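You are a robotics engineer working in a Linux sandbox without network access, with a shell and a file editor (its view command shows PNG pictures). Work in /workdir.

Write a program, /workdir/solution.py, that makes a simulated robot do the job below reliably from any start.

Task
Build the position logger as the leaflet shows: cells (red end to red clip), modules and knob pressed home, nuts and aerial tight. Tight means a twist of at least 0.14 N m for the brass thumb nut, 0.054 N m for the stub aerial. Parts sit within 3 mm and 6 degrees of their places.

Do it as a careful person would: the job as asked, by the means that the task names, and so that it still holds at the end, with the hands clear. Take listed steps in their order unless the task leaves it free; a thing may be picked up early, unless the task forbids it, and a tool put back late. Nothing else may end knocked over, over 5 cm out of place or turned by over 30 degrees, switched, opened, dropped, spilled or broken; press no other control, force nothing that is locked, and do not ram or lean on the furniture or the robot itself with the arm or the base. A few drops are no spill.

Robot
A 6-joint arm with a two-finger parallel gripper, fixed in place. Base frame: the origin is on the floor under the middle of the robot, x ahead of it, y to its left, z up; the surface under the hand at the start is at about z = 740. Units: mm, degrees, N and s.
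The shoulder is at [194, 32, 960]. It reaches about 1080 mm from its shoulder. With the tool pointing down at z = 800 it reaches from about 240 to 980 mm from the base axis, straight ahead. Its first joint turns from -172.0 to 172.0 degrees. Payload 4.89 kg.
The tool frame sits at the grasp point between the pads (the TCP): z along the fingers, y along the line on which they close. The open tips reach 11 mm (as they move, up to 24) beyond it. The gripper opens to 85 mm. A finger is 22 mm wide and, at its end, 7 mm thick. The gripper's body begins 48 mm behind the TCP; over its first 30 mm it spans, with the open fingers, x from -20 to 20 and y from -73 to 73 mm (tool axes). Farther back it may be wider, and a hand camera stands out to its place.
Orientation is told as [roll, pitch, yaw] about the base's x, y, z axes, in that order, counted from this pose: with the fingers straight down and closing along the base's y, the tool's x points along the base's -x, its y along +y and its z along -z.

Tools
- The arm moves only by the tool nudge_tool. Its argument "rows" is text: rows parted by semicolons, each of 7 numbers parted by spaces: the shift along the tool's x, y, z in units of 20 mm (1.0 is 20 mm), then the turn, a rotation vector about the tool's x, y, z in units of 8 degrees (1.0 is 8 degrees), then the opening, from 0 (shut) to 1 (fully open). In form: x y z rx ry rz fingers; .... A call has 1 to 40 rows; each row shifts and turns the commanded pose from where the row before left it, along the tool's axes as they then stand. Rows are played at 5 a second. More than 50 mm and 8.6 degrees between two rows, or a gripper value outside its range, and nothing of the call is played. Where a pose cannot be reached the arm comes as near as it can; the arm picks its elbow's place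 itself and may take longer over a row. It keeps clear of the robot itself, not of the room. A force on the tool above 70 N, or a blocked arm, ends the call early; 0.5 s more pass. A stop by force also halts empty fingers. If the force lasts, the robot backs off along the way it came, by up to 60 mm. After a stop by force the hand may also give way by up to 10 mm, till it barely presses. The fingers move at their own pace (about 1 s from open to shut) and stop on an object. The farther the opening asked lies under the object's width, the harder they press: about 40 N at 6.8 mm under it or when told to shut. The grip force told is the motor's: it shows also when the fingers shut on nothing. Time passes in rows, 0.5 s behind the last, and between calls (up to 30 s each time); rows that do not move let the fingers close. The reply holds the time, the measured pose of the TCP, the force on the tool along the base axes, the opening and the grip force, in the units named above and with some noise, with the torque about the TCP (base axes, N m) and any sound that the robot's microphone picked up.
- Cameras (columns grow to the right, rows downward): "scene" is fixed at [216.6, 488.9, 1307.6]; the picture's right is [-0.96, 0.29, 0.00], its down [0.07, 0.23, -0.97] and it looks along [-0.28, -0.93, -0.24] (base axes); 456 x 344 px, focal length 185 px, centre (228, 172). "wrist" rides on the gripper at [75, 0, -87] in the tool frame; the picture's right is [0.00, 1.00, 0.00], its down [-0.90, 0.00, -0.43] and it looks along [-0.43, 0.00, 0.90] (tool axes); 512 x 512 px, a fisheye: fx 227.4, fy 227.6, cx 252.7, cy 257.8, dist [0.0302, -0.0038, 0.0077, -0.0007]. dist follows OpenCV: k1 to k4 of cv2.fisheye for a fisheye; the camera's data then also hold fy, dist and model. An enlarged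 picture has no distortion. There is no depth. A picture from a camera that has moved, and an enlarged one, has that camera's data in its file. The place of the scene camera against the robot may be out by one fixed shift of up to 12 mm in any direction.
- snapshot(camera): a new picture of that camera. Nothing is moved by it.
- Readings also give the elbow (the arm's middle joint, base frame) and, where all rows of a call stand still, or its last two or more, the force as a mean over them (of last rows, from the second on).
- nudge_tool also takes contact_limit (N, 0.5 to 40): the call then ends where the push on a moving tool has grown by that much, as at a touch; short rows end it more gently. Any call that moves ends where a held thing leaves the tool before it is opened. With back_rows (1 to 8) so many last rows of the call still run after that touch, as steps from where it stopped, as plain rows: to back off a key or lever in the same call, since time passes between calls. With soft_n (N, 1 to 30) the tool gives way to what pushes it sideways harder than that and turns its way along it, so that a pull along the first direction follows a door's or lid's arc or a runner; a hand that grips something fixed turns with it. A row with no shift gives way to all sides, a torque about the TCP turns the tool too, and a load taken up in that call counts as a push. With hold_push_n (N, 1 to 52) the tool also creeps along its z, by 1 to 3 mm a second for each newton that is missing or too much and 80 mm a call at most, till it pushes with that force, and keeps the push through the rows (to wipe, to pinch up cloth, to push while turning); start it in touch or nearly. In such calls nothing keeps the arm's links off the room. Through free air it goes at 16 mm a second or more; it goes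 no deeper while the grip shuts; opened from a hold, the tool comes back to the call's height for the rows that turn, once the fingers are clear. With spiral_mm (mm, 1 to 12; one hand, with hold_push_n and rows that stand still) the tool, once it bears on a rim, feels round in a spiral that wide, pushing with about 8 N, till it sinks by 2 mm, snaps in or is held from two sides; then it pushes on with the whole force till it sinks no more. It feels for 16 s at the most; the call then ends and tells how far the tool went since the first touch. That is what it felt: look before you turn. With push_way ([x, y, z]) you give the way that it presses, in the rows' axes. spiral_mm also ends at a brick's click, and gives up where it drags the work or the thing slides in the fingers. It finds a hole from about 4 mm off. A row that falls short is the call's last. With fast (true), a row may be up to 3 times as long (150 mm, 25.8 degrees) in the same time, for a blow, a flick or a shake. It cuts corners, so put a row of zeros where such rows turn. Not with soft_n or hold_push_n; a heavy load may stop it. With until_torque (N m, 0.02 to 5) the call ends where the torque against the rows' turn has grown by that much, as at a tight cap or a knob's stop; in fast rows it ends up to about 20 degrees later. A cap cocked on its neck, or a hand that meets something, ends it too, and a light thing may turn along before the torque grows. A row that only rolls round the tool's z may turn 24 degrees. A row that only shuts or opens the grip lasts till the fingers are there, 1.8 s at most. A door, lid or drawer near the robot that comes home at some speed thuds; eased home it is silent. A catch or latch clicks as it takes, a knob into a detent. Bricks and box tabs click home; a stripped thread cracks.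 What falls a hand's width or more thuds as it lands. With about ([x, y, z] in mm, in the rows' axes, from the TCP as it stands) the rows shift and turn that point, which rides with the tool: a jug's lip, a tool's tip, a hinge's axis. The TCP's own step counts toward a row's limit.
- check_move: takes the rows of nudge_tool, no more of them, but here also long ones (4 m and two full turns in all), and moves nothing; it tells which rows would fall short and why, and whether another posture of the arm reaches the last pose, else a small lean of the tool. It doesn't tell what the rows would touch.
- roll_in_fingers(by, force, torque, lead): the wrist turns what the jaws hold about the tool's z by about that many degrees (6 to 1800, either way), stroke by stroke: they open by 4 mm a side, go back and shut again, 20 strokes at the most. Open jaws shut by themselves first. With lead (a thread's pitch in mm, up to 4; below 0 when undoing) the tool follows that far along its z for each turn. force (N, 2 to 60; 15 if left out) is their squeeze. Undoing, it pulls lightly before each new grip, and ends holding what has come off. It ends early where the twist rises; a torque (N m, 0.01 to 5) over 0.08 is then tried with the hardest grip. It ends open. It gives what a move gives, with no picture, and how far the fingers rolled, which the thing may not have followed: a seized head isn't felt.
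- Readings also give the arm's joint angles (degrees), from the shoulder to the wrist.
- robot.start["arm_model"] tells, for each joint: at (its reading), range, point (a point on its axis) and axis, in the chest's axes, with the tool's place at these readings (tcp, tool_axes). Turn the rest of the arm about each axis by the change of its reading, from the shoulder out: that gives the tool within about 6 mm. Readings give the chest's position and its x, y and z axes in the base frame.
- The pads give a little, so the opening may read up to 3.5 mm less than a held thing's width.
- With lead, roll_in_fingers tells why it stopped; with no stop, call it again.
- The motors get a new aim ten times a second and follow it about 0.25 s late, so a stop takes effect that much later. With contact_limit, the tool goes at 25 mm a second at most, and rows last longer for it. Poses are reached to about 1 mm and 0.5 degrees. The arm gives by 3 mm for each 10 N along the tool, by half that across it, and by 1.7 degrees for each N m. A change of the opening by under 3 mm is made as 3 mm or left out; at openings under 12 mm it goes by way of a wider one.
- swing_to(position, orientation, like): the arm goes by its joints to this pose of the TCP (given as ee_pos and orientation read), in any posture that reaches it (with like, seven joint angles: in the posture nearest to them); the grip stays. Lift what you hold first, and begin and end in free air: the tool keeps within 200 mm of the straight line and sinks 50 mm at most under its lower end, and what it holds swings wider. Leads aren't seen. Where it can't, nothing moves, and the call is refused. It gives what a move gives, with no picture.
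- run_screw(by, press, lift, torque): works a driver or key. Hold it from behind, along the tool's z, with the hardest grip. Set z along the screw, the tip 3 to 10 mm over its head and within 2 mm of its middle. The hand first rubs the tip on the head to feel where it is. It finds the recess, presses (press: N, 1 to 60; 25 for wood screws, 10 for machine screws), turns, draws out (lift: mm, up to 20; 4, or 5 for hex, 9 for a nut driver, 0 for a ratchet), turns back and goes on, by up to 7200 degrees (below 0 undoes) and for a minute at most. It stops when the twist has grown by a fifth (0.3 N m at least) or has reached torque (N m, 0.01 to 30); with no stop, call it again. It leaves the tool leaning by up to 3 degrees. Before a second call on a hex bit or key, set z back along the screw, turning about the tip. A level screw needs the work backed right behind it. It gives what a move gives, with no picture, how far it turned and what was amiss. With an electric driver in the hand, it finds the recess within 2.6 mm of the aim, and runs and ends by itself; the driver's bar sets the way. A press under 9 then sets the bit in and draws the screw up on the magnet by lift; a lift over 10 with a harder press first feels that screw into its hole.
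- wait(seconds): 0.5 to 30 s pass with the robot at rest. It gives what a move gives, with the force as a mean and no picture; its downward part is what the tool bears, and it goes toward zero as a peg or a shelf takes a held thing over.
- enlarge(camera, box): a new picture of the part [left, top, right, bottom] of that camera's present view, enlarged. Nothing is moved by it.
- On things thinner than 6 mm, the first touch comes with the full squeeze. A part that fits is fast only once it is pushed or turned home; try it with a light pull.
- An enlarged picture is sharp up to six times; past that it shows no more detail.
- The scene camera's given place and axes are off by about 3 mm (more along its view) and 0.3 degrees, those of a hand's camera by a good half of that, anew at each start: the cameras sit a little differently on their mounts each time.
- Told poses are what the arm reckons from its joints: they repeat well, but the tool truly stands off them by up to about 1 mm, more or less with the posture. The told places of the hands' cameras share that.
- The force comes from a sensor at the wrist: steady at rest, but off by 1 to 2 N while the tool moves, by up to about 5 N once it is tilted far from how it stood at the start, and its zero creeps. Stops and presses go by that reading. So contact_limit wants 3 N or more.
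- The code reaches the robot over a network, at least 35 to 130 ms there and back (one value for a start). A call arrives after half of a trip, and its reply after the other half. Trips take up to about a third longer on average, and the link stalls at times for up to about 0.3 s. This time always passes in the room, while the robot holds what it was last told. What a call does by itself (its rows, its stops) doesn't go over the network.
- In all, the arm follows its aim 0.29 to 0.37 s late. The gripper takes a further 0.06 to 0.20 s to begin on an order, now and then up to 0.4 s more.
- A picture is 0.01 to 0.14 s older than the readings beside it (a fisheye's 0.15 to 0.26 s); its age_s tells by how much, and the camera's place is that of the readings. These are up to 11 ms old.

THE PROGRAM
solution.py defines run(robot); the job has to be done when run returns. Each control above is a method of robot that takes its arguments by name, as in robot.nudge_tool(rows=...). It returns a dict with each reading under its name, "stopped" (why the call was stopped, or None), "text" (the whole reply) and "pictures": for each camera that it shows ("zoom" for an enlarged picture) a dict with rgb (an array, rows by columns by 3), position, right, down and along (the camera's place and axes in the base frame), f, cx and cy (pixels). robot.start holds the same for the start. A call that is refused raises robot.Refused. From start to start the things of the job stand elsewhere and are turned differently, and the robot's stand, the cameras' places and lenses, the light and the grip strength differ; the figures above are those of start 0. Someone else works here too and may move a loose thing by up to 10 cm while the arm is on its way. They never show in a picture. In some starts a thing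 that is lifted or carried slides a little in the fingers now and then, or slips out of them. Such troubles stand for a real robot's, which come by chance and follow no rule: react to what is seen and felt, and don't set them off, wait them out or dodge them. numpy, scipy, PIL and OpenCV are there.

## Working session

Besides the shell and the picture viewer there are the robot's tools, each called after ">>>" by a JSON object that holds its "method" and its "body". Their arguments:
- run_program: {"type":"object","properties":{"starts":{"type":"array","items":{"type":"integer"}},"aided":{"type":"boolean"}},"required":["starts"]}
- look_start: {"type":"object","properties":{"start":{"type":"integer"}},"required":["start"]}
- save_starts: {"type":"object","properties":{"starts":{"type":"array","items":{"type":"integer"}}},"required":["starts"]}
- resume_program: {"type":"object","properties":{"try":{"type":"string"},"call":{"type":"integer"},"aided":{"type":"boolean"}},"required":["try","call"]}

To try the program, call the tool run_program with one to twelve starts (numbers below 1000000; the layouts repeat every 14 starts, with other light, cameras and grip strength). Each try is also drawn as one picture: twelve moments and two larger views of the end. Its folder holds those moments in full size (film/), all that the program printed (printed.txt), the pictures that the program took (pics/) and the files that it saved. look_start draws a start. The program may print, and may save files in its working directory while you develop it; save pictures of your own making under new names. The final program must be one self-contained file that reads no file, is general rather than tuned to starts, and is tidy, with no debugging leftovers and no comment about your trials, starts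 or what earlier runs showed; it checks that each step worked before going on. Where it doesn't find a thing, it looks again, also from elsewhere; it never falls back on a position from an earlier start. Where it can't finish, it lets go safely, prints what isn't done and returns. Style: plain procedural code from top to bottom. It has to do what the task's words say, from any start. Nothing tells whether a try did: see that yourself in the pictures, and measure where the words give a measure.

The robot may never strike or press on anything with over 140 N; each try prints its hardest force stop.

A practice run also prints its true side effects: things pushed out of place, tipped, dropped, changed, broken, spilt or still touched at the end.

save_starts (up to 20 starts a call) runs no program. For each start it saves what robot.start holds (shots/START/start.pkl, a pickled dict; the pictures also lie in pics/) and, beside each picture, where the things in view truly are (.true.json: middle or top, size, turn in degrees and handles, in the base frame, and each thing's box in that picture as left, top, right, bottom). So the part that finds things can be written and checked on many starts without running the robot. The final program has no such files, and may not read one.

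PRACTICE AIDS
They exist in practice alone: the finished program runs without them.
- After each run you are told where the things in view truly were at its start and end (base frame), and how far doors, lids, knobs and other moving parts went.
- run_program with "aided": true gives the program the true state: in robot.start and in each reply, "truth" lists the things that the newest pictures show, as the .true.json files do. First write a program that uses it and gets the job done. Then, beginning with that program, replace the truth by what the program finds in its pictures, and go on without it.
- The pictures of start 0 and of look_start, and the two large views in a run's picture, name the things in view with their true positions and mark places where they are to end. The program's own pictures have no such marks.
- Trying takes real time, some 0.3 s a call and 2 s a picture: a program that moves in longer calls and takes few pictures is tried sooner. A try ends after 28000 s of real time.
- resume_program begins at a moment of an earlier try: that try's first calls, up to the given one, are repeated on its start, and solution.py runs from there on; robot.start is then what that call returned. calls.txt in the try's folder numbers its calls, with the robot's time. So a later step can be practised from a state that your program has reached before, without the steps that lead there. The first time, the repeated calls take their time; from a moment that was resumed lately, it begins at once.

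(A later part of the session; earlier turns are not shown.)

View /workdir/runs/002_start1/pics/000_wrist.png

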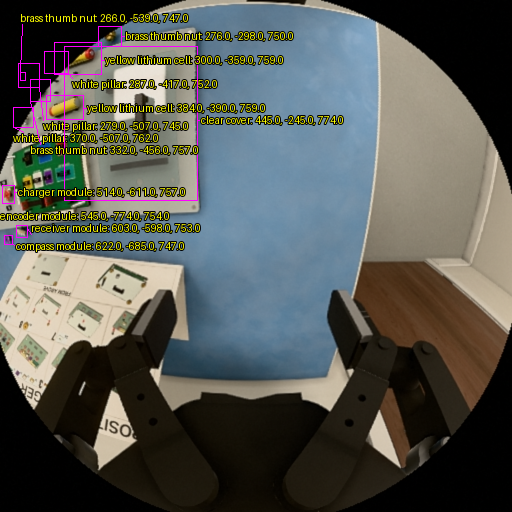

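View /workdir/runs/002_start1/pics/000_scene.png

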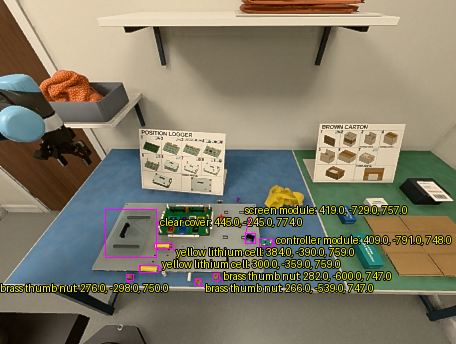

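```bash
cd /workdir; mkdir -p v; cat > m.py <<'E'
import pickle, numpy as np, cv2, json
S=[pickle.load(open(f'shots/{i}/start.pkl','rb')) for i in range(14)]
for cam in ['scene','wrist']:
    ims=[s['pictures'][cam]['rgb'] for s in S]
    h,w=ims[0].shape[:2]
    print([im.shape for im in ims])
    ims=[cv2.resize(im,(w,h)) for im in ims]+[np.zeros((h,w,3),np.uint8)]*2
    M=np.vstack([np.hstack(ims[i*4:i*4+4]) for i in range(4)])
    cv2.imwrite(f'v/all_{cam}.png',M[:,:,::-1])
for i,s in enumerate(S):
    print(i,s['ee_pos'],s['orientation'],s['joint angles'],s['chest position'],s['chest axes'][0],s['arm_model']['point'][:2])
    p=s['pictures']['scene']; print('   scene',p['position'],p['along'],p['f'])
    p=s['pictures']['wrist']; print('   wrist',p['position']-s['ee_pos'],p['along'],p['f'],p['cx'],p['cy'],p.get('dist'))
E
python3 m.py
python3 - <<'E'
import json
for i in range(14):
    T={}
    for c in ['wrist','scene']:
        for t in json.load(open(f'/workdir/shots/{i}/pics/000_{c}.true.json'))['things']:
            T[(t['name'],tuple(t['centre']))]=t
    print('---',i)
    for k in sorted(T):
        t=T[k]; print('  ',t['name'],t['centre'],t['size'],t['yaw'],t['tilt'],t['foot_top_z'],{a:b for a,b in t.items() if a not in('name','centre','size','yaw','tilt','foot_top_z','box')} or '')
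E
```

```text
[(344, 456, 3), (344, 456, 3), (344, 456, 3), (344, 456, 3), (344, 456, 3), (344, 456, 3), (344, 456, 3), (344, 456, 3), (344, 456, 3), (344, 456, 3), (344, 456, 3), (344, 456, 3), (344, 456, 3), (344, 456, 3)]
[(512, 512, 3), (512, 512, 3), (512, 512, 3), (512, 512, 3), (512, 512, 3), (512, 512, 3), (512, 512, 3), (512, 512, 3), (512, 512, 3), (512, 512, 3), (512, 512, 3), (512, 512, 3), (512, 512, 3), (512, 512, 3)]
0 [321.8, -523.0, 1002.6] [0.0, 0.0, 0.1] [-76.7, 13.4, 0.0, 95.7, 109.2, 90.0, -76.7] [0.0, 0.0, 959.8] [1.0, 0.0004, 0.0] [[60.0, 0.0, 0.0], [194.3, 31.8, 0.0]]
   scene [ 216.6  488.9 1307.6] [-0.2846 -0.9291 -0.2362] 185.0
   wrist [-74.8  -0.1  87. ] [ 0.4302 -0.0018 -0.9027] 227.4 252.7 257.8 [ 0.0302 -0.0038  0.0077 -0.0007]
1 [583.6, -65.9, 1009.6] [-0.1, 0.0, 0.0] [-21.9, 5.6, 0.0, 104.0, 109.6, 90.1, -21.9] [-0.0, -0.1, 960.0] [1.0, 0.0, 0.0] [[60.0, 0.0, 0.0], [111.4, 128.1, 0.0]]
   scene [  58.7 -649.9 1457.6] [ 0.7262  0.0092 -0.6874] 183.6
   wrist [-75.    0.7  86.4] [ 4.293e-01 -9.000e-04 -9.032e-01] 227.4 252.7 257.8 [ 0.0302 -0.0038  0.0077 -0.0007]
2 [414.4, -342.1, 1020.2] [0.0, 0.0, 0.0] [-59.8, 0.2, 0.0, 108.0, 108.2, 90.0, -59.8] [0.2, 0.1, 960.0] [1.0, 0.0, 0.0] [[60.0, 0.0, 0.0], [179.3, 69.4, 0.0]]
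   scene [ 399.1  491.2 1457.5] [-0.077  -0.7354 -0.6733] 223.0
   wrist [-75.5   0.4  86.3] [ 4.304e-01  7.000e-04 -9.026e-01] 227.4 252.7 257.8 [ 0.0302 -0.0038  0.0077 -0.0007]
3 [316.1, -491.9, 1063.7] [0.0, 0.0, 0.1] [-76.5, 7.2, 0.0, 93.9, 101.2, 90.0, -76.6] [-0.0, 0.1, 959.9] [1.0, 0.0004, 0.0] [[60.0, 0.0, 0.0], [194.2, 32.2, 0.0]]
   scene [ 402.8 -498.9 1445.9] [ 0.2363  0.0927 -0.9672] 188.0
   wrist [-74.8  -0.3  86.7] [ 4.297e-01 -3.000e-04 -9.030e-01] 227.4 252.7 257.8 [ 0.0302 -0.0038  0.0077 -0.0007]
4 [320.0, -550.4, 1005.1] [0.1, 0.1, 0.0] [-77.4, 16.6, 0.0, 91.3, 107.8, 90.1, -77.4] [-0.0, 0.0, 960.2] [1.0, 0.0, 0.0] [[60.0, 0.0, 0.0], [194.7, 30.1, 0.0]]
   scene [ 401.7 -647.1 1294.4] [ 0.1402  0.2451 -0.9593] 212.4
   wrist [-74.5  -0.6  86.6] [ 4.296e-01  9.000e-04 -9.031e-01] 227.4 252.7 257.8 [ 0.0302 -0.0038  0.0077 -0.0007]
5 [174.5, -460.8, 1085.7] [-0.2, -0.3, -0.1] [-92.6, -4.5, 0.0, 102.8, 98.4, 89.7, -92.5] [-0.1, -0.0, 960.1] [1.0, 0.0004, 0.0] [[60.0, 0.0, 0.0], [197.9, -6.3, 0.0]]
   scene [ 398.6 -645.4 1450. ] [-0.1216  0.3803 -0.9168] 207.0
   wrist [-76.    0.8  86.4] [ 0.435  -0.003  -0.9004] 227.4 252.7 257.8 [ 0.0302 -0.0038  0.0077 -0.0007]
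6 [325.9, -355.5, 1005.4] [0.0, -0.2, -0.1] [-70.9, -6.1, 0.0, 116.3, 110.3, 89.9, -70.7] [-0.0, 0.1, 960.0] [1.0, 0.0004, 0.0] [[60.0, 0.0, 0.0], [190.4, 45.2, 0.0]]
   scene [ 223.2  489.2 1301.4] [ 0.2721 -0.8962 -0.3503] 177.3
   wrist [-75.3   0.5  86.8] [ 0.431  -0.0021 -0.9023] 227.4 252.7 257.8 [ 0.0302 -0.0038  0.0077 -0.0007]
7 [-30.0, -559.4, 1055.7] [0.0, 0.0, 0.0] [-112.8, 9.1, 0.0, 92.9, 102.0, 90.0, -112.8] [0.1, 0.1, 959.9] [1.0, 0.0004, 0.0] [[60.0, 0.0, 0.0], [187.2, -53.5, 0.0]]
   scene [ 221.7  638.6 1466.6] [ 0.1358 -0.9521 -0.2739] 222.3
   wrist [-74.8   0.3  86.8] [ 4.299e-01  8.000e-04 -9.029e-01] 227.4 252.7 257.8 [ 0.0302 -0.0038  0.0077 -0.0007]
8 [526.4, -270.5, 1081.7] [0.0, 0.0, 0.0] [-44.5, 4.7, 0.0, 94.1, 98.8, 90.0, -44.5] [0.0, 0.0, 959.9] [1.0, 0.0004, 0.0] [[60.0, 0.0, 0.0], [156.8, 98.4, 0.0]]
   scene [ 221.7 -643.9 1459.9] [ 0.1465  0.5027 -0.8519] 196.5
   wrist [-74.5   0.   86.8] [ 4.306e-01  4.000e-04 -9.026e-01] 227.4 252.7 257.8 [ 0.0302 -0.0038  0.0077 -0.0007]
9 [451.0, -96.1, 1006.9] [0.0, -0.1, 0.0] [-33.3, -12.5, 0.0, 121.2, 108.8, 90.0, -33.3] [-0.1, 0.2, 960.0] [1.0, 0.0004, 0.0] [[60.0, 0.0, 0.0], [135.7, 115.4, 0.0]]
   scene [  57.1 -648.2 1456.3] [ 0.5928  0.1471 -0.7918] 227.4
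   wrist [-74.6   0.1  86.7] [ 0.4311  0.     -0.9024] 227.4 252.7 257.8 [ 0.0302 -0.0038  0.0077 -0.0007]
10 [505.6, -87.4, 1035.5] [0.0, 0.0, 0.0] [-28.3, -5.9, 0.0, 111.4, 105.5, 90.0, -28.3] [0.0, 0.1, 959.8] [1.0, 0.0004, 0.0] [[60.0, 0.0, 0.0], [125.4, 121.5, 0.0]]
   scene [  55.7 -643.3 1297.4] [ 0.4758  0.5589 -0.6791] 173.4
   wrist [-74.8   0.2  87. ] [ 4.294e-01 -7.000e-04 -9.031e-01] 227.4 252.7 257.8 [ 0.0302 -0.0038  0.0077 -0.0007]
11 [613.0, -170.4, 1056.1] [0.0, 0.0, 0.1] [-30.5, 10.7, 0.0, 91.0, 101.7, 90.0, -30.6] [-0.1, 0.1, 960.2] [1.0, 0.0004, 0.0] [[60.0, 0.0, 0.0], [130.1, 118.8, 0.0]]
   scene [ 227.5 -646.5 1292.3] [ 0.625   0.296  -0.7223] 175.7
   wrist [-74.8   0.   86.7] [ 0.4297  0.0026 -0.903 ] 227.4 252.7 257.8 [ 0.0302 -0.0038  0.0077 -0.0007]
12 [349.3, 402.6, 1001.9] [0.0, 0.0, 0.1] [38.6, 1.6, 0.0, 109.5, 111.0, 90.0, 38.5] [-0.1, -0.0, 959.9] [1.0, 0.0, 0.0] [[60.0, 0.0, 0.0], [-26.1, 107.8, 0.0]]
   scene [  55.   647.7 1295.2] [ 0.416  -0.1953 -0.8882] 164.4
   wrist [-74.6  -0.3  86.9] [ 0.4295  0.0015 -0.9031] 227.4 252.7 257.8 [ 0.0302 -0.0038  0.0077 -0.0007]
13 [310.1, -448.8, 1027.5] [0.0, -0.1, 0.1] [-76.0, 2.8, 0.0, 104.2, 107.1, 89.9, -76.1] [0.2, -0.2, 960.0] [1.0, 0.0004, 0.0] [[60.0, 0.0, 0.0], [193.9, 33.3, 0.0]]
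   scene [ 401.3 -497.8 1294.2] [ 0.1122  0.1884 -0.9757] 200.9
   wrist [-75.1  -0.7  86.6] [ 0.4303  0.0011 -0.9027] 227.4 252.7 257.8 [ 0.0302 -0.0038  0.0077 -0.0007]
--- 0
   brass thumb nut [351.0, -458.0, 757.0] [19.0, 19.0, 14.0] 123.0 0 [750.0, 764.0] 
   brass thumb nut [395.0, -485.0, 757.0] [19.0, 19.0, 14.0] -178.0 0 [750.0, 764.0] 
   brass thumb nut [397.0, -575.0, 757.0] [19.0, 19.0, 14.0] -50.0 0 [750.0, 764.0] 
   charger module [636.0, -669.0, 757.0] [22.0, 24.0, 15.0] -116.0 0 [750.0, 765.0] 
   clear cover [495.0, -295.0, 774.0] [210.0, 140.0, 25.0] 0.0 0 [762.0, 787.0] 
   compass module [590.0, -646.0, 757.0] [20.0, 22.0, 13.0] 101.0 0 [750.0, 763.0] 
   controller module [423.0, -850.0, 748.0] [47.0, 22.0, 15.0] 93.0 0 [740.0, 755.0] 
   encoder module [504.0, -842.0, 749.0] [24.0, 26.0, 39.0] 17.0 109 [731.0, 767.0] 
   radio module [552.0, -815.0, 757.0] [26.0, 22.0, 15.0] 127.0 0 [750.0, 765.0] 
   screen module [499.0, -764.0, 757.0] [35.0, 33.0, 14.0] -149.0 0 [750.0, 764.0] 
   white pillar [347.0, -558.0, 762.0] [10.0, 10.0, 24.0] -159.0 0 [750.0, 774.0] 
   white pillar [406.0, -520.0, 762.0] [10.0, 10.0, 24.0] 140.0 0 [750.0, 774.0] 
   white pillar [459.0, -579.0, 762.0] [10.0, 10.0, 24.0] 53.0 0 [750.0, 774.0] 
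   white pillar [469.0, -718.0, 762.0] [10.0, 10.0, 24.0] -96.0 0 [750.0, 774.0] 
   yellow lithium cell [366.0, -371.0, 759.0] [65.0, 18.0, 18.0] -95.0 0 [750.0, 768.0] 
   yellow lithium cell [434.0, -440.0, 759.0] [65.0, 18.0, 18.0] -90.0 5 [749.0, 769.0] 
--- 1
   brass thumb nut [266.0, -539.0, 747.0] [19.0, 19.0, 14.0] -45.0 180 [740.0, 754.0] 
   brass thumb nut [276.0, -298.0, 750.0] [19.0, 19.0, 14.0] -89.0 90 [736.0, 763.0] 
   brass thumb nut [282.0, -600.0, 747.0] [19.0, 19.0, 14.0] 33.0 0 [740.0, 754.0] 
   brass thumb nut [332.0, -456.0, 757.0] [19.0, 19.0, 14.0] -79.0 5 [750.0, 765.0] 
   charger module [514.0, -611.0, 757.0] [22.0, 24.0, 15.0] -124.0 0 [750.0, 765.0] 
   clear cover [445.0, -245.0, 774.0] [210.0, 140.0, 25.0] 0.0 0 [762.0, 787.0] 
   compass module [622.0, -685.0, 747.0] [20.0, 22.0, 13.0] 168.0 0 [740.0, 753.0] 
   controller module [409.0, -791.0, 748.0] [47.0, 22.0, 15.0] 105.0 0 [740.0, 755.0] 
   encoder module [545.0, -774.0, 754.0] [24.0, 26.0, 39.0] -107.0 131 [732.0, 776.0] 
   receiver module [603.0, -598.0, 753.0] [26.0, 26.0, 16.0] -64.0 51 [733.0, 772.0] 
   screen module [419.0, -729.0, 757.0] [35.0, 33.0, 14.0] -111.0 0 [750.0, 764.0] 
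   white pillar [279.0, -507.0, 745.0] [10.0, 10.0, 24.0] -88.0 90 [740.0, 750.0] 
   white pillar [287.0, -417.0, 752.0] [10.0, 10.0, 24.0] 9.0 0 [740.0, 764.0] 
   white pillar [370.0, -507.0, 762.0] [10.0, 10.0, 24.0] -54.0 0 [750.0, 774.0] 
   yellow lithium cell [300.0, -359.0, 759.0] [65.0, 18.0, 18.0] 86.0 11 [748.0, 770.0] 
   yellow lithium cell [384.0, -390.0, 759.0] [65.0, 18.0, 18.0] -90.0 5 [749.0, 769.0] 
--- 2
   brass thumb nut [275.0, -282.0, 750.0] [19.0, 19.0, 14.0] -87.0 90 [736.0, 763.0] 
   brass thumb nut [277.0, -432.0, 750.0] [19.0, 19.0, 14.0] -89.0 90 [736.0, 763.0] 
   charger module [606.0, -601.0, 749.0] [22.0, 24.0, 15.0] -9.0 71 [737.0, 762.0] 
   clear cover [445.0, -195.0, 774.0] [210.0, 140.0, 25.0] 0.0 0 [762.0, 787.0] 
   compass module [464.0, -542.0, 757.0] [20.0, 22.0, 13.0] 102.0 0 [750.0, 763.0] 
   controller module [609.0, -672.0, 747.0] [47.0, 22.0, 15.0] -116.0 51 [733.0, 760.0] 
   encoder module [501.0, -625.0, 759.0] [24.0, 26.0, 39.0] -70.0 109 [741.0, 777.0] 
   radio module [435.0, -732.0, 747.0] [26.0, 22.0, 15.0] -134.0 0 [740.0, 755.0] 
   receiver module [284.0, -623.0, 748.0] [26.0, 26.0, 16.0] 37.0 0 [740.0, 756.0] 
   screen module [600.0, -728.0, 747.0] [35.0, 33.0, 14.0] 36.0 37 [732.0, 762.0] 
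   white pillar [323.0, -401.0, 762.0] [10.0, 10.0, 24.0] -145.0 0 [750.0, 774.0] 
   white pillar [326.0, -628.0, 762.0] [10.0, 10.0, 24.0] 180.0 0 [750.0, 774.0] 
   white pillar [378.0, -440.0, 762.0] [10.0, 10.0, 24.0] 37.0 0 [750.0, 774.0] 
   white pillar [379.0, -469.0, 762.0] [10.0, 10.0, 24.0] 83.0 0 [750.0, 774.0] 
   yellow lithium cell [338.0, -340.0, 759.0] [65.0, 18.0, 18.0] 90.0 5 [749.0, 769.0] 
   yellow lithium cell [384.0, -340.0, 759.0] [65.0, 18.0, 18.0] -90.0 5 [749.0, 769.0] 
--- 3
   brass thumb nut [325.0, -213.0, 750.0] [19.0, 19.0, 14.0] 93.0 90 [740.0, 759.0] 
   brass thumb nut [444.0, -323.0, 757.0] [19.0, 19.0, 14.0] -62.0 0 [750.0, 764.0] 
   charger module [316.0, -425.0, 747.0] [22.0, 24.0, 15.0] -1.0 174 [738.0, 755.0] 
   clear cover [495.0, -95.0, 774.0] [210.0, 140.0, 25.0] 0.0 0 [762.0, 787.0] 
   compass module [577.0, -445.0, 757.0] [20.0, 22.0, 13.0] -136.0 0 [750.0, 763.0] 
   controller module [571.0, -628.0, 748.0] [47.0, 22.0, 15.0] 15.0 0 [740.0, 755.0] 
   encoder module [463.0, -646.0, 749.0] [24.0, 26.0, 39.0] -20.0 109 [731.0, 767.0] 
   radio module [579.0, -574.0, 757.0] [26.0, 22.0, 15.0] -125.0 0 [750.0, 765.0] 
   receiver module [658.0, -489.0, 748.0] [26.0, 26.0, 16.0] -124.0 0 [740.0, 756.0] 
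   screen module [655.0, -582.0, 747.0] [35.0, 33.0, 14.0] 86.0 37 [732.0, 762.0] 
   white pillar [337.0, -243.0, 752.0] [10.0, 10.0, 24.0] 117.0 0 [740.0, 764.0] 
   white pillar [339.0, -157.0, 752.0] [10.0, 10.0, 24.0] 11.0 0 [740.0, 764.0] 
   white pillar [354.0, -116.0, 762.0] [10.0, 10.0, 24.0] -18.0 0 [750.0, 774.0] 
   white pillar [592.0, -513.0, 762.0] [10.0, 10.0, 24.0] 165.0 0 [750.0, 774.0] 
   yellow lithium cell [388.0, -240.0, 759.0] [65.0, 18.0, 18.0] 90.0 5 [749.0, 769.0] 
   yellow lithium cell [434.0, -240.0, 759.0] [65.0, 18.0, 18.0] -90.0 5 [749.0, 769.0] 
--- 4
   brass thumb nut [349.0, -376.0, 757.0] [19.0, 19.0, 14.0] 74.0 0 [750.0, 764.0] 
   brass thumb nut [448.0, -502.0, 757.0] [19.0, 19.0, 14.0] -38.0 0 [750.0, 764.0] 
   charger module [333.0, -602.0, 747.0] [22.0, 24.0, 15.0] -134.0 0 [740.0, 755.0] 
   clear cover [495.0, -245.0, 774.0] [210.0, 140.0, 25.0] 0.0 0 [762.0, 787.0] 
   compass module [693.0, -733.0, 747.0] [20.0, 22.0, 13.0] -104.0 0 [740.0, 753.0] 
   controller module [553.0, -789.0, 748.0] [47.0, 22.0, 15.0] 23.0 0 [740.0, 755.0] 
   encoder module [562.0, -709.0, 759.0] [24.0, 26.0, 39.0] 49.0 109 [741.0, 777.0] 
   radio module [481.0, -745.0, 757.0] [26.0, 22.0, 15.0] -119.0 0 [750.0, 765.0] 
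   receiver module [355.0, -700.0, 758.0] [26.0, 26.0, 16.0] 180.0 0 [750.0, 766.0] 
   screen module [416.0, -762.0, 757.0] [35.0, 33.0, 14.0] -53.0 0 [750.0, 764.0] 
   white pillar [328.0, -503.0, 745.0] [10.0, 10.0, 24.0] -93.0 90 [738.0, 753.0] 
   white pillar [357.0, -736.0, 762.0] [10.0, 10.0, 24.0] 176.0 0 [750.0, 774.0] 
   white pillar [364.0, -299.0, 762.0] [10.0, 10.0, 24.0] 81.0 0 [750.0, 774.0] 
   white pillar [454.0, -339.0, 762.0] [10.0, 10.0, 24.0] -79.0 0 [750.0, 774.0] 
   yellow lithium cell [388.0, -390.0, 759.0] [65.0, 18.0, 18.0] 90.0 5 [749.0, 769.0] 
   yellow lithium cell [434.0, -390.0, 759.0] [65.0, 18.0, 18.0] -90.0 5 [749.0, 769.0] 
--- 5
   black knob [515.0, -564.0, 758.0] [17.0, 17.0, 16.0] -87.0 0 [750.0, 766.0] 
   brass thumb nut [433.0, -624.0, 750.0] [19.0, 19.0, 14.0] -88.0 90 [736.0, 763.0] 
   brass thumb nut [448.0, -349.0, 757.0] [19.0, 19.0, 14.0] 35.0 0 [750.0, 764.0] 
   brass thumb nut [492.0, -385.0, 757.0] [19.0, 19.0, 14.0] 171.0 0 [750.0, 764.0] 
   charger module [756.0, -478.0, 749.0] [22.0, 24.0, 15.0] -160.0 71 [737.0, 762.0] 
   clear cover [595.0, -145.0, 774.0] [210.0, 140.0, 25.0] 0.0 0 [762.0, 787.0] 
   compass module [790.0, -590.0, 747.0] [20.0, 22.0, 13.0] 119.0 0 [740.0, 753.0] 
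   controller module [700.0, -684.0, 747.0] [47.0, 22.0, 15.0] 151.0 51 [733.0, 760.0] 
   encoder module [610.0, -598.0, 759.0] [24.0, 26.0, 39.0] 45.0 109 [741.0, 777.0] 
   radio module [524.0, -687.0, 747.0] [26.0, 22.0, 15.0] 171.0 0 [740.0, 755.0] 
   receiver module [651.0, -534.0, 758.0] [26.0, 26.0, 16.0] -74.0 0 [750.0, 766.0] 
   screen module [589.0, -682.0, 753.0] [35.0, 33.0, 14.0] -124.0 58 [734.0, 771.0] 
   stub aerial [477.0, -540.0, 779.0] [13.0, 13.0, 58.0] -90.0 0 [750.0, 808.0] 
   white pillar [469.0, -428.0, 762.0] [10.0, 10.0, 24.0] -97.0 0 [750.0, 774.0] 
   yellow lithium cell [447.0, -255.0, 759.0] [65.0, 18.0, 18.0] 6.0 11 [748.0, 770.0] 
   yellow lithium cell [534.0, -290.0, 759.0] [65.0, 18.0, 18.0] -90.0 5 [749.0, 769.0] 
--- 6
   brass thumb nut [331.0, -338.0, 750.0] [19.0, 19.0, 14.0] 100.0 90 [736.0, 763.0] 
   brass thumb nut [349.0, -391.0, 757.0] [19.0, 19.0, 14.0] 155.0 0 [750.0, 764.0] 
   brass thumb nut [387.0, -316.0, 757.0] [19.0, 19.0, 14.0] -135.0 0 [750.0, 764.0] 
   charger module [317.0, -580.0, 747.0] [22.0, 24.0, 15.0] 138.0 0 [740.0, 755.0] 
   clear cover [495.0, -195.0, 774.0] [210.0, 140.0, 25.0] 0.0 0 [762.0, 787.0] 
   controller module [623.0, -707.0, 758.0] [47.0, 22.0, 15.0] 106.0 0 [750.0, 765.0] 
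   encoder module [483.0, -742.0, 756.0] [24.0, 26.0, 39.0] -44.0 45 [733.0, 779.0] 
   radio module [576.0, -641.0, 757.0] [26.0, 22.0, 15.0] -85.0 0 [750.0, 765.0] 
   receiver module [365.0, -634.0, 758.0] [26.0, 26.0, 16.0] 99.0 0 [750.0, 766.0] 
   screen module [544.0, -740.0, 747.0] [35.0, 33.0, 14.0] 3.0 0 [740.0, 754.0] 
   white pillar [354.0, -428.0, 762.0] [10.0, 10.0, 24.0] 56.0 0 [750.0, 774.0] 
   white pillar [447.0, -454.0, 762.0] [10.0, 10.0, 24.0] 127.0 0 [750.0, 774.0] 
   white pillar [457.0, -405.0, 762.0] [10.0, 10.0, 24.0] 39.0 0 [750.0, 774.0] 
   white pillar [673.0, -522.0, 752.0] [10.0, 10.0, 24.0] -25.0 0 [740.0, 764.0] 
   yellow lithium cell [353.0, -254.0, 759.0] [65.0, 18.0, 18.0] -114.0 11 [748.0, 770.0] 
   yellow lithium cell [434.0, -340.0, 759.0] [65.0, 18.0, 18.0] -90.0 5 [749.0, 769.0] 
--- 7
   black knob [347.0, -749.0, 758.0] [17.0, 17.0, 16.0] 156.0 0 [750.0, 766.0] 
   brass thumb nut [351.0, -427.0, 757.0] [19.0, 19.0, 14.0] 98.0 0 [750.0, 764.0] 
   brass thumb nut [383.0, -599.0, 757.0] [19.0, 19.0, 14.0] -90.0 0 [750.0, 764.0] 
   brass thumb nut [383.0, -515.0, 757.0] [19.0, 19.0, 14.0] -90.0 0 [750.0, 764.0] 
   clear cover [495.0, -295.0, 774.0] [210.0, 140.0, 25.0] 0.0 0 [762.0, 787.0] 
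   controller module [574.0, -797.0, 758.0] [47.0, 22.0, 15.0] -2.0 0 [750.0, 765.0] 
   encoder module [444.0, -843.0, 749.0] [24.0, 26.0, 39.0] -99.0 109 [731.0, 767.0] 
   screen module [535.0, -755.0, 757.0] [35.0, 33.0, 14.0] -90.0 0 [750.0, 764.0] 
   stub aerial [377.0, -690.0, 779.0] [13.0, 13.0, 58.0] -90.0 0 [750.0, 808.0] 
   white pillar [351.0, -587.0, 762.0] [10.0, 10.0, 24.0] 78.0 0 [750.0, 774.0] 
   white pillar [418.0, -602.0, 762.0] [10.0, 10.0, 24.0] 14.0 0 [750.0, 774.0] 
   yellow lithium cell [388.0, -440.0, 759.0] [65.0, 18.0, 18.0] 90.0 5 [749.0, 769.0] 
   yellow lithium cell [434.0, -440.0, 759.0] [65.0, 18.0, 18.0] -90.0 5 [749.0, 769.0] 
--- 8
   brass thumb nut [333.0, -257.0, 750.0] [19.0, 19.0, 14.0] -101.0 90 [736.0, 763.0] 
   brass thumb nut [383.0, -457.0, 757.0] [19.0, 19.0, 14.0] -90.0 0 [750.0, 764.0] 
   charger module [332.0, -549.0, 747.0] [22.0, 24.0, 15.0] -157.0 0 [740.0, 755.0] 
   clear cover [495.0, -195.0, 774.0] [210.0, 140.0, 25.0] 0.0 0 [762.0, 787.0] 
   compass module [495.0, -539.0, 757.0] [20.0, 22.0, 13.0] 174.0 0 [750.0, 763.0] 
   controller module [642.0, -701.0, 758.0] [47.0, 22.0, 15.0] 25.0 0 [750.0, 765.0] 
   encoder module [588.0, -694.0, 759.0] [24.0, 26.0, 39.0] -26.0 109 [741.0, 777.0] 
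   radio module [464.0, -731.0, 747.0] [26.0, 22.0, 15.0] 162.0 0 [740.0, 755.0] 
   receiver module [513.0, -594.0, 758.0] [26.0, 26.0, 16.0] 126.0 0 [750.0, 766.0] 
   screen module [622.0, -643.0, 757.0] [35.0, 33.0, 14.0] -5.0 0 [750.0, 764.0] 
   white pillar [412.0, -428.0, 762.0] [10.0, 10.0, 24.0] 158.0 0 [750.0, 774.0] 
   white pillar [433.0, -499.0, 762.0] [10.0, 10.0, 24.0] -90.0 0 [750.0, 774.0] 
   white pillar [442.0, -450.0, 762.0] [10.0, 10.0, 24.0] -96.0 0 [750.0, 774.0] 
   white pillar [624.0, -577.0, 762.0] [10.0, 10.0, 24.0] 91.0 0 [750.0, 774.0] 
   yellow lithium cell [330.0, -367.0, 756.0] [65.0, 18.0, 18.0] -166.0 161 [738.0, 774.0] 
   yellow lithium cell [434.0, -340.0, 759.0] [65.0, 18.0, 18.0] -90.0 5 [749.0, 769.0] 
--- 9
   brass thumb nut [430.0, -457.0, 749.0] [19.0, 19.0, 14.0] 112.0 53 [734.0, 764.0] 
   brass thumb nut [483.0, -457.0, 757.0] [19.0, 19.0, 14.0] -90.0 0 [750.0, 764.0] 
   charger module [706.0, -611.0, 757.0] [22.0, 24.0, 15.0] -44.0 0 [750.0, 765.0] 
   clear cover [595.0, -195.0, 774.0] [210.0, 140.0, 25.0] 0.0 0 [762.0, 787.0] 
   compass module [416.0, -594.0, 747.0] [20.0, 22.0, 13.0] 35.0 0 [740.0, 753.0] 
   controller module [683.0, -754.0, 748.0] [47.0, 22.0, 15.0] -107.0 0 [740.0, 755.0] 
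   encoder module [525.0, -666.0, 759.0] [24.0, 26.0, 39.0] 93.0 109 [741.0, 777.0] 
   radio module [763.0, -706.0, 747.0] [26.0, 22.0, 15.0] 27.0 0 [740.0, 755.0] 
   receiver module [562.0, -594.0, 758.0] [26.0, 26.0, 16.0] -86.0 0 [750.0, 766.0] 
   screen module [594.0, -685.0, 757.0] [35.0, 33.0, 14.0] 102.0 0 [750.0, 764.0] 
   white pillar [436.0, -424.0, 752.0] [10.0, 10.0, 24.0] 69.0 0 [740.0, 764.0] 
   white pillar [505.0, -386.0, 762.0] [10.0, 10.0, 24.0] -167.0 0 [750.0, 774.0] 
   white pillar [519.0, -433.0, 762.0] [10.0, 10.0, 24.0] -80.0 0 [750.0, 774.0] 
   white pillar [771.0, -601.0, 752.0] [10.0, 10.0, 24.0] -37.0 0 [740.0, 764.0] 
   yellow lithium cell [450.0, -316.0, 759.0] [65.0, 18.0, 18.0] 55.0 11 [748.0, 770.0] 
   yellow lithium cell [534.0, -340.0, 759.0] [65.0, 18.0, 18.0] -90.0 5 [749.0, 769.0] 
--- 10
   brass thumb nut [436.0, -386.0, 749.0] [19.0, 19.0, 14.0] 60.0 53 [734.0, 764.0] 
   brass thumb nut [484.0, -401.0, 757.0] [19.0, 19.0, 14.0] 149.0 0 [750.0, 764.0] 
   charger module [473.0, -715.0, 757.0] [22.0, 24.0, 15.0] 163.0 0 [750.0, 765.0] 
   clear cover [595.0, -195.0, 774.0] [210.0, 140.0, 25.0] 0.0 0 [762.0, 787.0] 
   compass module [740.0, -616.0, 757.0] [20.0, 22.0, 13.0] -113.0 0 [750.0, 763.0] 
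   controller module [762.0, -673.0, 748.0] [47.0, 22.0, 15.0] -32.0 0 [740.0, 755.0] 
   encoder module [648.0, -653.0, 761.0] [24.0, 26.0, 39.0] 135.0 99 [746.0, 776.0] 
   radio module [578.0, -716.0, 757.0] [26.0, 22.0, 15.0] 139.0 0 [750.0, 765.0] 
   receiver module [708.0, -546.0, 758.0] [26.0, 26.0, 16.0] -152.0 0 [750.0, 766.0] 
   screen module [700.0, -717.0, 757.0] [35.0, 33.0, 14.0] -50.0 0 [750.0, 764.0] 
   white pillar [428.0, -497.0, 745.0] [10.0, 10.0, 24.0] 93.0 90 [738.0, 753.0] 
   white pillar [431.0, -571.0, 752.0] [10.0, 10.0, 24.0] 72.0 0 [740.0, 764.0] 
   white pillar [512.0, -436.0, 762.0] [10.0, 10.0, 24.0] -112.0 0 [750.0, 774.0] 
   white pillar [556.0, -424.0, 762.0] [10.0, 10.0, 24.0] 142.0 0 [750.0, 774.0] 
   yellow lithium cell [454.0, -318.0, 759.0] [65.0, 18.0, 18.0] -75.0 11 [748.0, 770.0] 
   yellow lithium cell [534.0, -340.0, 759.0] [65.0, 18.0, 18.0] -90.0 5 [749.0, 769.0] 
--- 11
   brass thumb nut [335.0, -568.0, 749.0] [19.0, 19.0, 14.0] 76.0 53 [737.0, 761.0] 
   brass thumb nut [439.0, -572.0, 757.0] [19.0, 19.0, 14.0] 121.0 0 [750.0, 764.0] 
   charger module [321.0, -679.0, 747.0] [22.0, 24.0, 15.0] 7.0 0 [740.0, 755.0] 
   clear cover [495.0, -295.0, 774.0] [210.0, 140.0, 25.0] 0.0 0 [762.0, 787.0] 
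   compass module [673.0, -687.0, 747.0] [20.0, 22.0, 13.0] 56.0 0 [740.0, 753.0] 
   controller module [433.0, -849.0, 748.0] [47.0, 22.0, 15.0] 22.0 0 [740.0, 755.0] 
   encoder module [634.0, -807.0, 759.0] [24.0, 26.0, 39.0] 107.0 109 [741.0, 777.0] 
   radio module [387.0, -803.0, 757.0] [26.0, 22.0, 15.0] -22.0 0 [750.0, 765.0] 
   receiver module [383.0, -729.0, 758.0] [26.0, 26.0, 16.0] -93.0 0 [750.0, 766.0] 
   screen module [659.0, -757.0, 747.0] [35.0, 33.0, 14.0] 176.0 0 [740.0, 754.0] 
   white pillar [346.0, -500.0, 762.0] [10.0, 10.0, 24.0] 10.0 0 [750.0, 774.0] 
   white pillar [368.0, -387.0, 762.0] [10.0, 10.0, 24.0] -55.0 0 [750.0, 774.0] 
   white pillar [406.0, -546.0, 762.0] [10.0, 10.0, 24.0] -92.0 0 [750.0, 774.0] 
   white pillar [618.0, -645.0, 762.0] [10.0, 10.0, 24.0] -42.0 0 [750.0, 774.0] 
   yellow lithium cell [388.0, -440.0, 759.0] [65.0, 18.0, 18.0] 90.0 5 [749.0, 769.0] 
   yellow lithium cell [434.0, -440.0, 759.0] [65.0, 18.0, 18.0] -90.0 5 [749.0, 769.0] 
--- 12
   brass thumb nut [129.0, 629.0, 749.0] [19.0, 19.0, 14.0] -133.0 53 [737.0, 761.0] 
   brass thumb nut [173.0, 604.0, 757.0] [19.0, 19.0, 14.0] 57.0 0 [750.0, 764.0] 
   charger module [536.0, 676.0, 747.0] [22.0, 24.0, 15.0] 159.0 0 [740.0, 755.0] 
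   clear cover [134.0, 849.0, 774.0] [210.0, 140.0, 25.0] 45.0 0 [762.0, 787.0] 
   compass module [499.0, 734.0, 747.0] [20.0, 22.0, 13.0] -145.0 0 [740.0, 753.0] 
   controller module [481.0, 435.0, 752.0] [47.0, 22.0, 15.0] -20.0 29 [733.0, 771.0] 
   encoder module [423.0, 470.0, 759.0] [24.0, 26.0, 39.0] -99.0 109 [741.0, 777.0] 
   radio module [577.0, 515.0, 747.0] [26.0, 22.0, 15.0] -116.0 0 [740.0, 755.0] 
   receiver module [443.0, 638.0, 758.0] [26.0, 26.0, 16.0] -17.0 0 [750.0, 766.0] 
   screen module [454.0, 530.0, 757.0] [35.0, 33.0, 14.0] -59.0 0 [750.0, 764.0] 
   white pillar [66.0, 709.0, 762.0] [10.0, 10.0, 24.0] -145.0 0 [750.0, 774.0] 
   white pillar [99.0, 643.0, 745.0] [10.0, 10.0, 24.0] -45.0 90 [738.0, 753.0] 
   white pillar [279.0, 557.0, 762.0] [10.0, 10.0, 24.0] 3.0 0 [750.0, 774.0] 
   white pillar [366.0, 416.0, 762.0] [10.0, 10.0, 24.0] 72.0 0 [750.0, 774.0] 
   yellow lithium cell [161.0, 670.0, 759.0] [65.0, 18.0, 18.0] 135.0 5 [749.0, 769.0] 
   yellow lithium cell [194.0, 703.0, 759.0] [65.0, 18.0, 18.0] -45.0 5 [749.0, 769.0] 
--- 13
   brass thumb nut [383.0, -365.0, 757.0] [19.0, 19.0, 14.0] -90.0 0 [750.0, 764.0] 
   brass thumb nut [413.0, -445.0, 757.0] [19.0, 19.0, 14.0] 169.0 0 [750.0, 764.0] 
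   charger module [458.0, -515.0, 757.0] [22.0, 24.0, 15.0] 138.0 0 [750.0, 765.0] 
   clear cover [495.0, -145.0, 774.0] [210.0, 140.0, 25.0] 0.0 0 [762.0, 787.0] 
   compass module [657.0, -485.0, 747.0] [20.0, 22.0, 13.0] -17.0 0 [740.0, 753.0] 
   controller module [628.0, -600.0, 758.0] [47.0, 22.0, 15.0] 109.0 0 [750.0, 765.0] 
   encoder module [426.0, -659.0, 759.0] [24.0, 26.0, 39.0] 121.0 109 [741.0, 777.0] 
   radio module [503.0, -679.0, 750.0] [26.0, 22.0, 15.0] 64.0 61 [735.0, 765.0] 
   receiver module [363.0, -665.0, 758.0] [26.0, 26.0, 16.0] -106.0 0 [750.0, 766.0] 
   screen module [569.0, -640.0, 757.0] [35.0, 33.0, 14.0] 175.0 0 [750.0, 764.0] 
   white pillar [370.0, -214.0, 762.0] [10.0, 10.0, 24.0] -39.0 0 [750.0, 774.0] 
   white pillar [395.0, -566.0, 762.0] [10.0, 10.0, 24.0] -108.0 0 [750.0, 774.0] 
   white pillar [444.0, -441.0, 762.0] [10.0, 10.0, 24.0] -72.0 0 [750.0, 774.0] 
   white pillar [445.0, -329.0, 762.0] [10.0, 10.0, 24.0] -150.0 0 [750.0, 774.0] 
   yellow lithium cell [388.0, -290.0, 759.0] [65.0, 18.0, 18.0] 90.0 5 [749.0, 769.0] 
   yellow lithium cell [433.0, -267.0, 759.0] [65.0, 18.0, 18.0] 104.0 0 [750.0, 769.0] 
```

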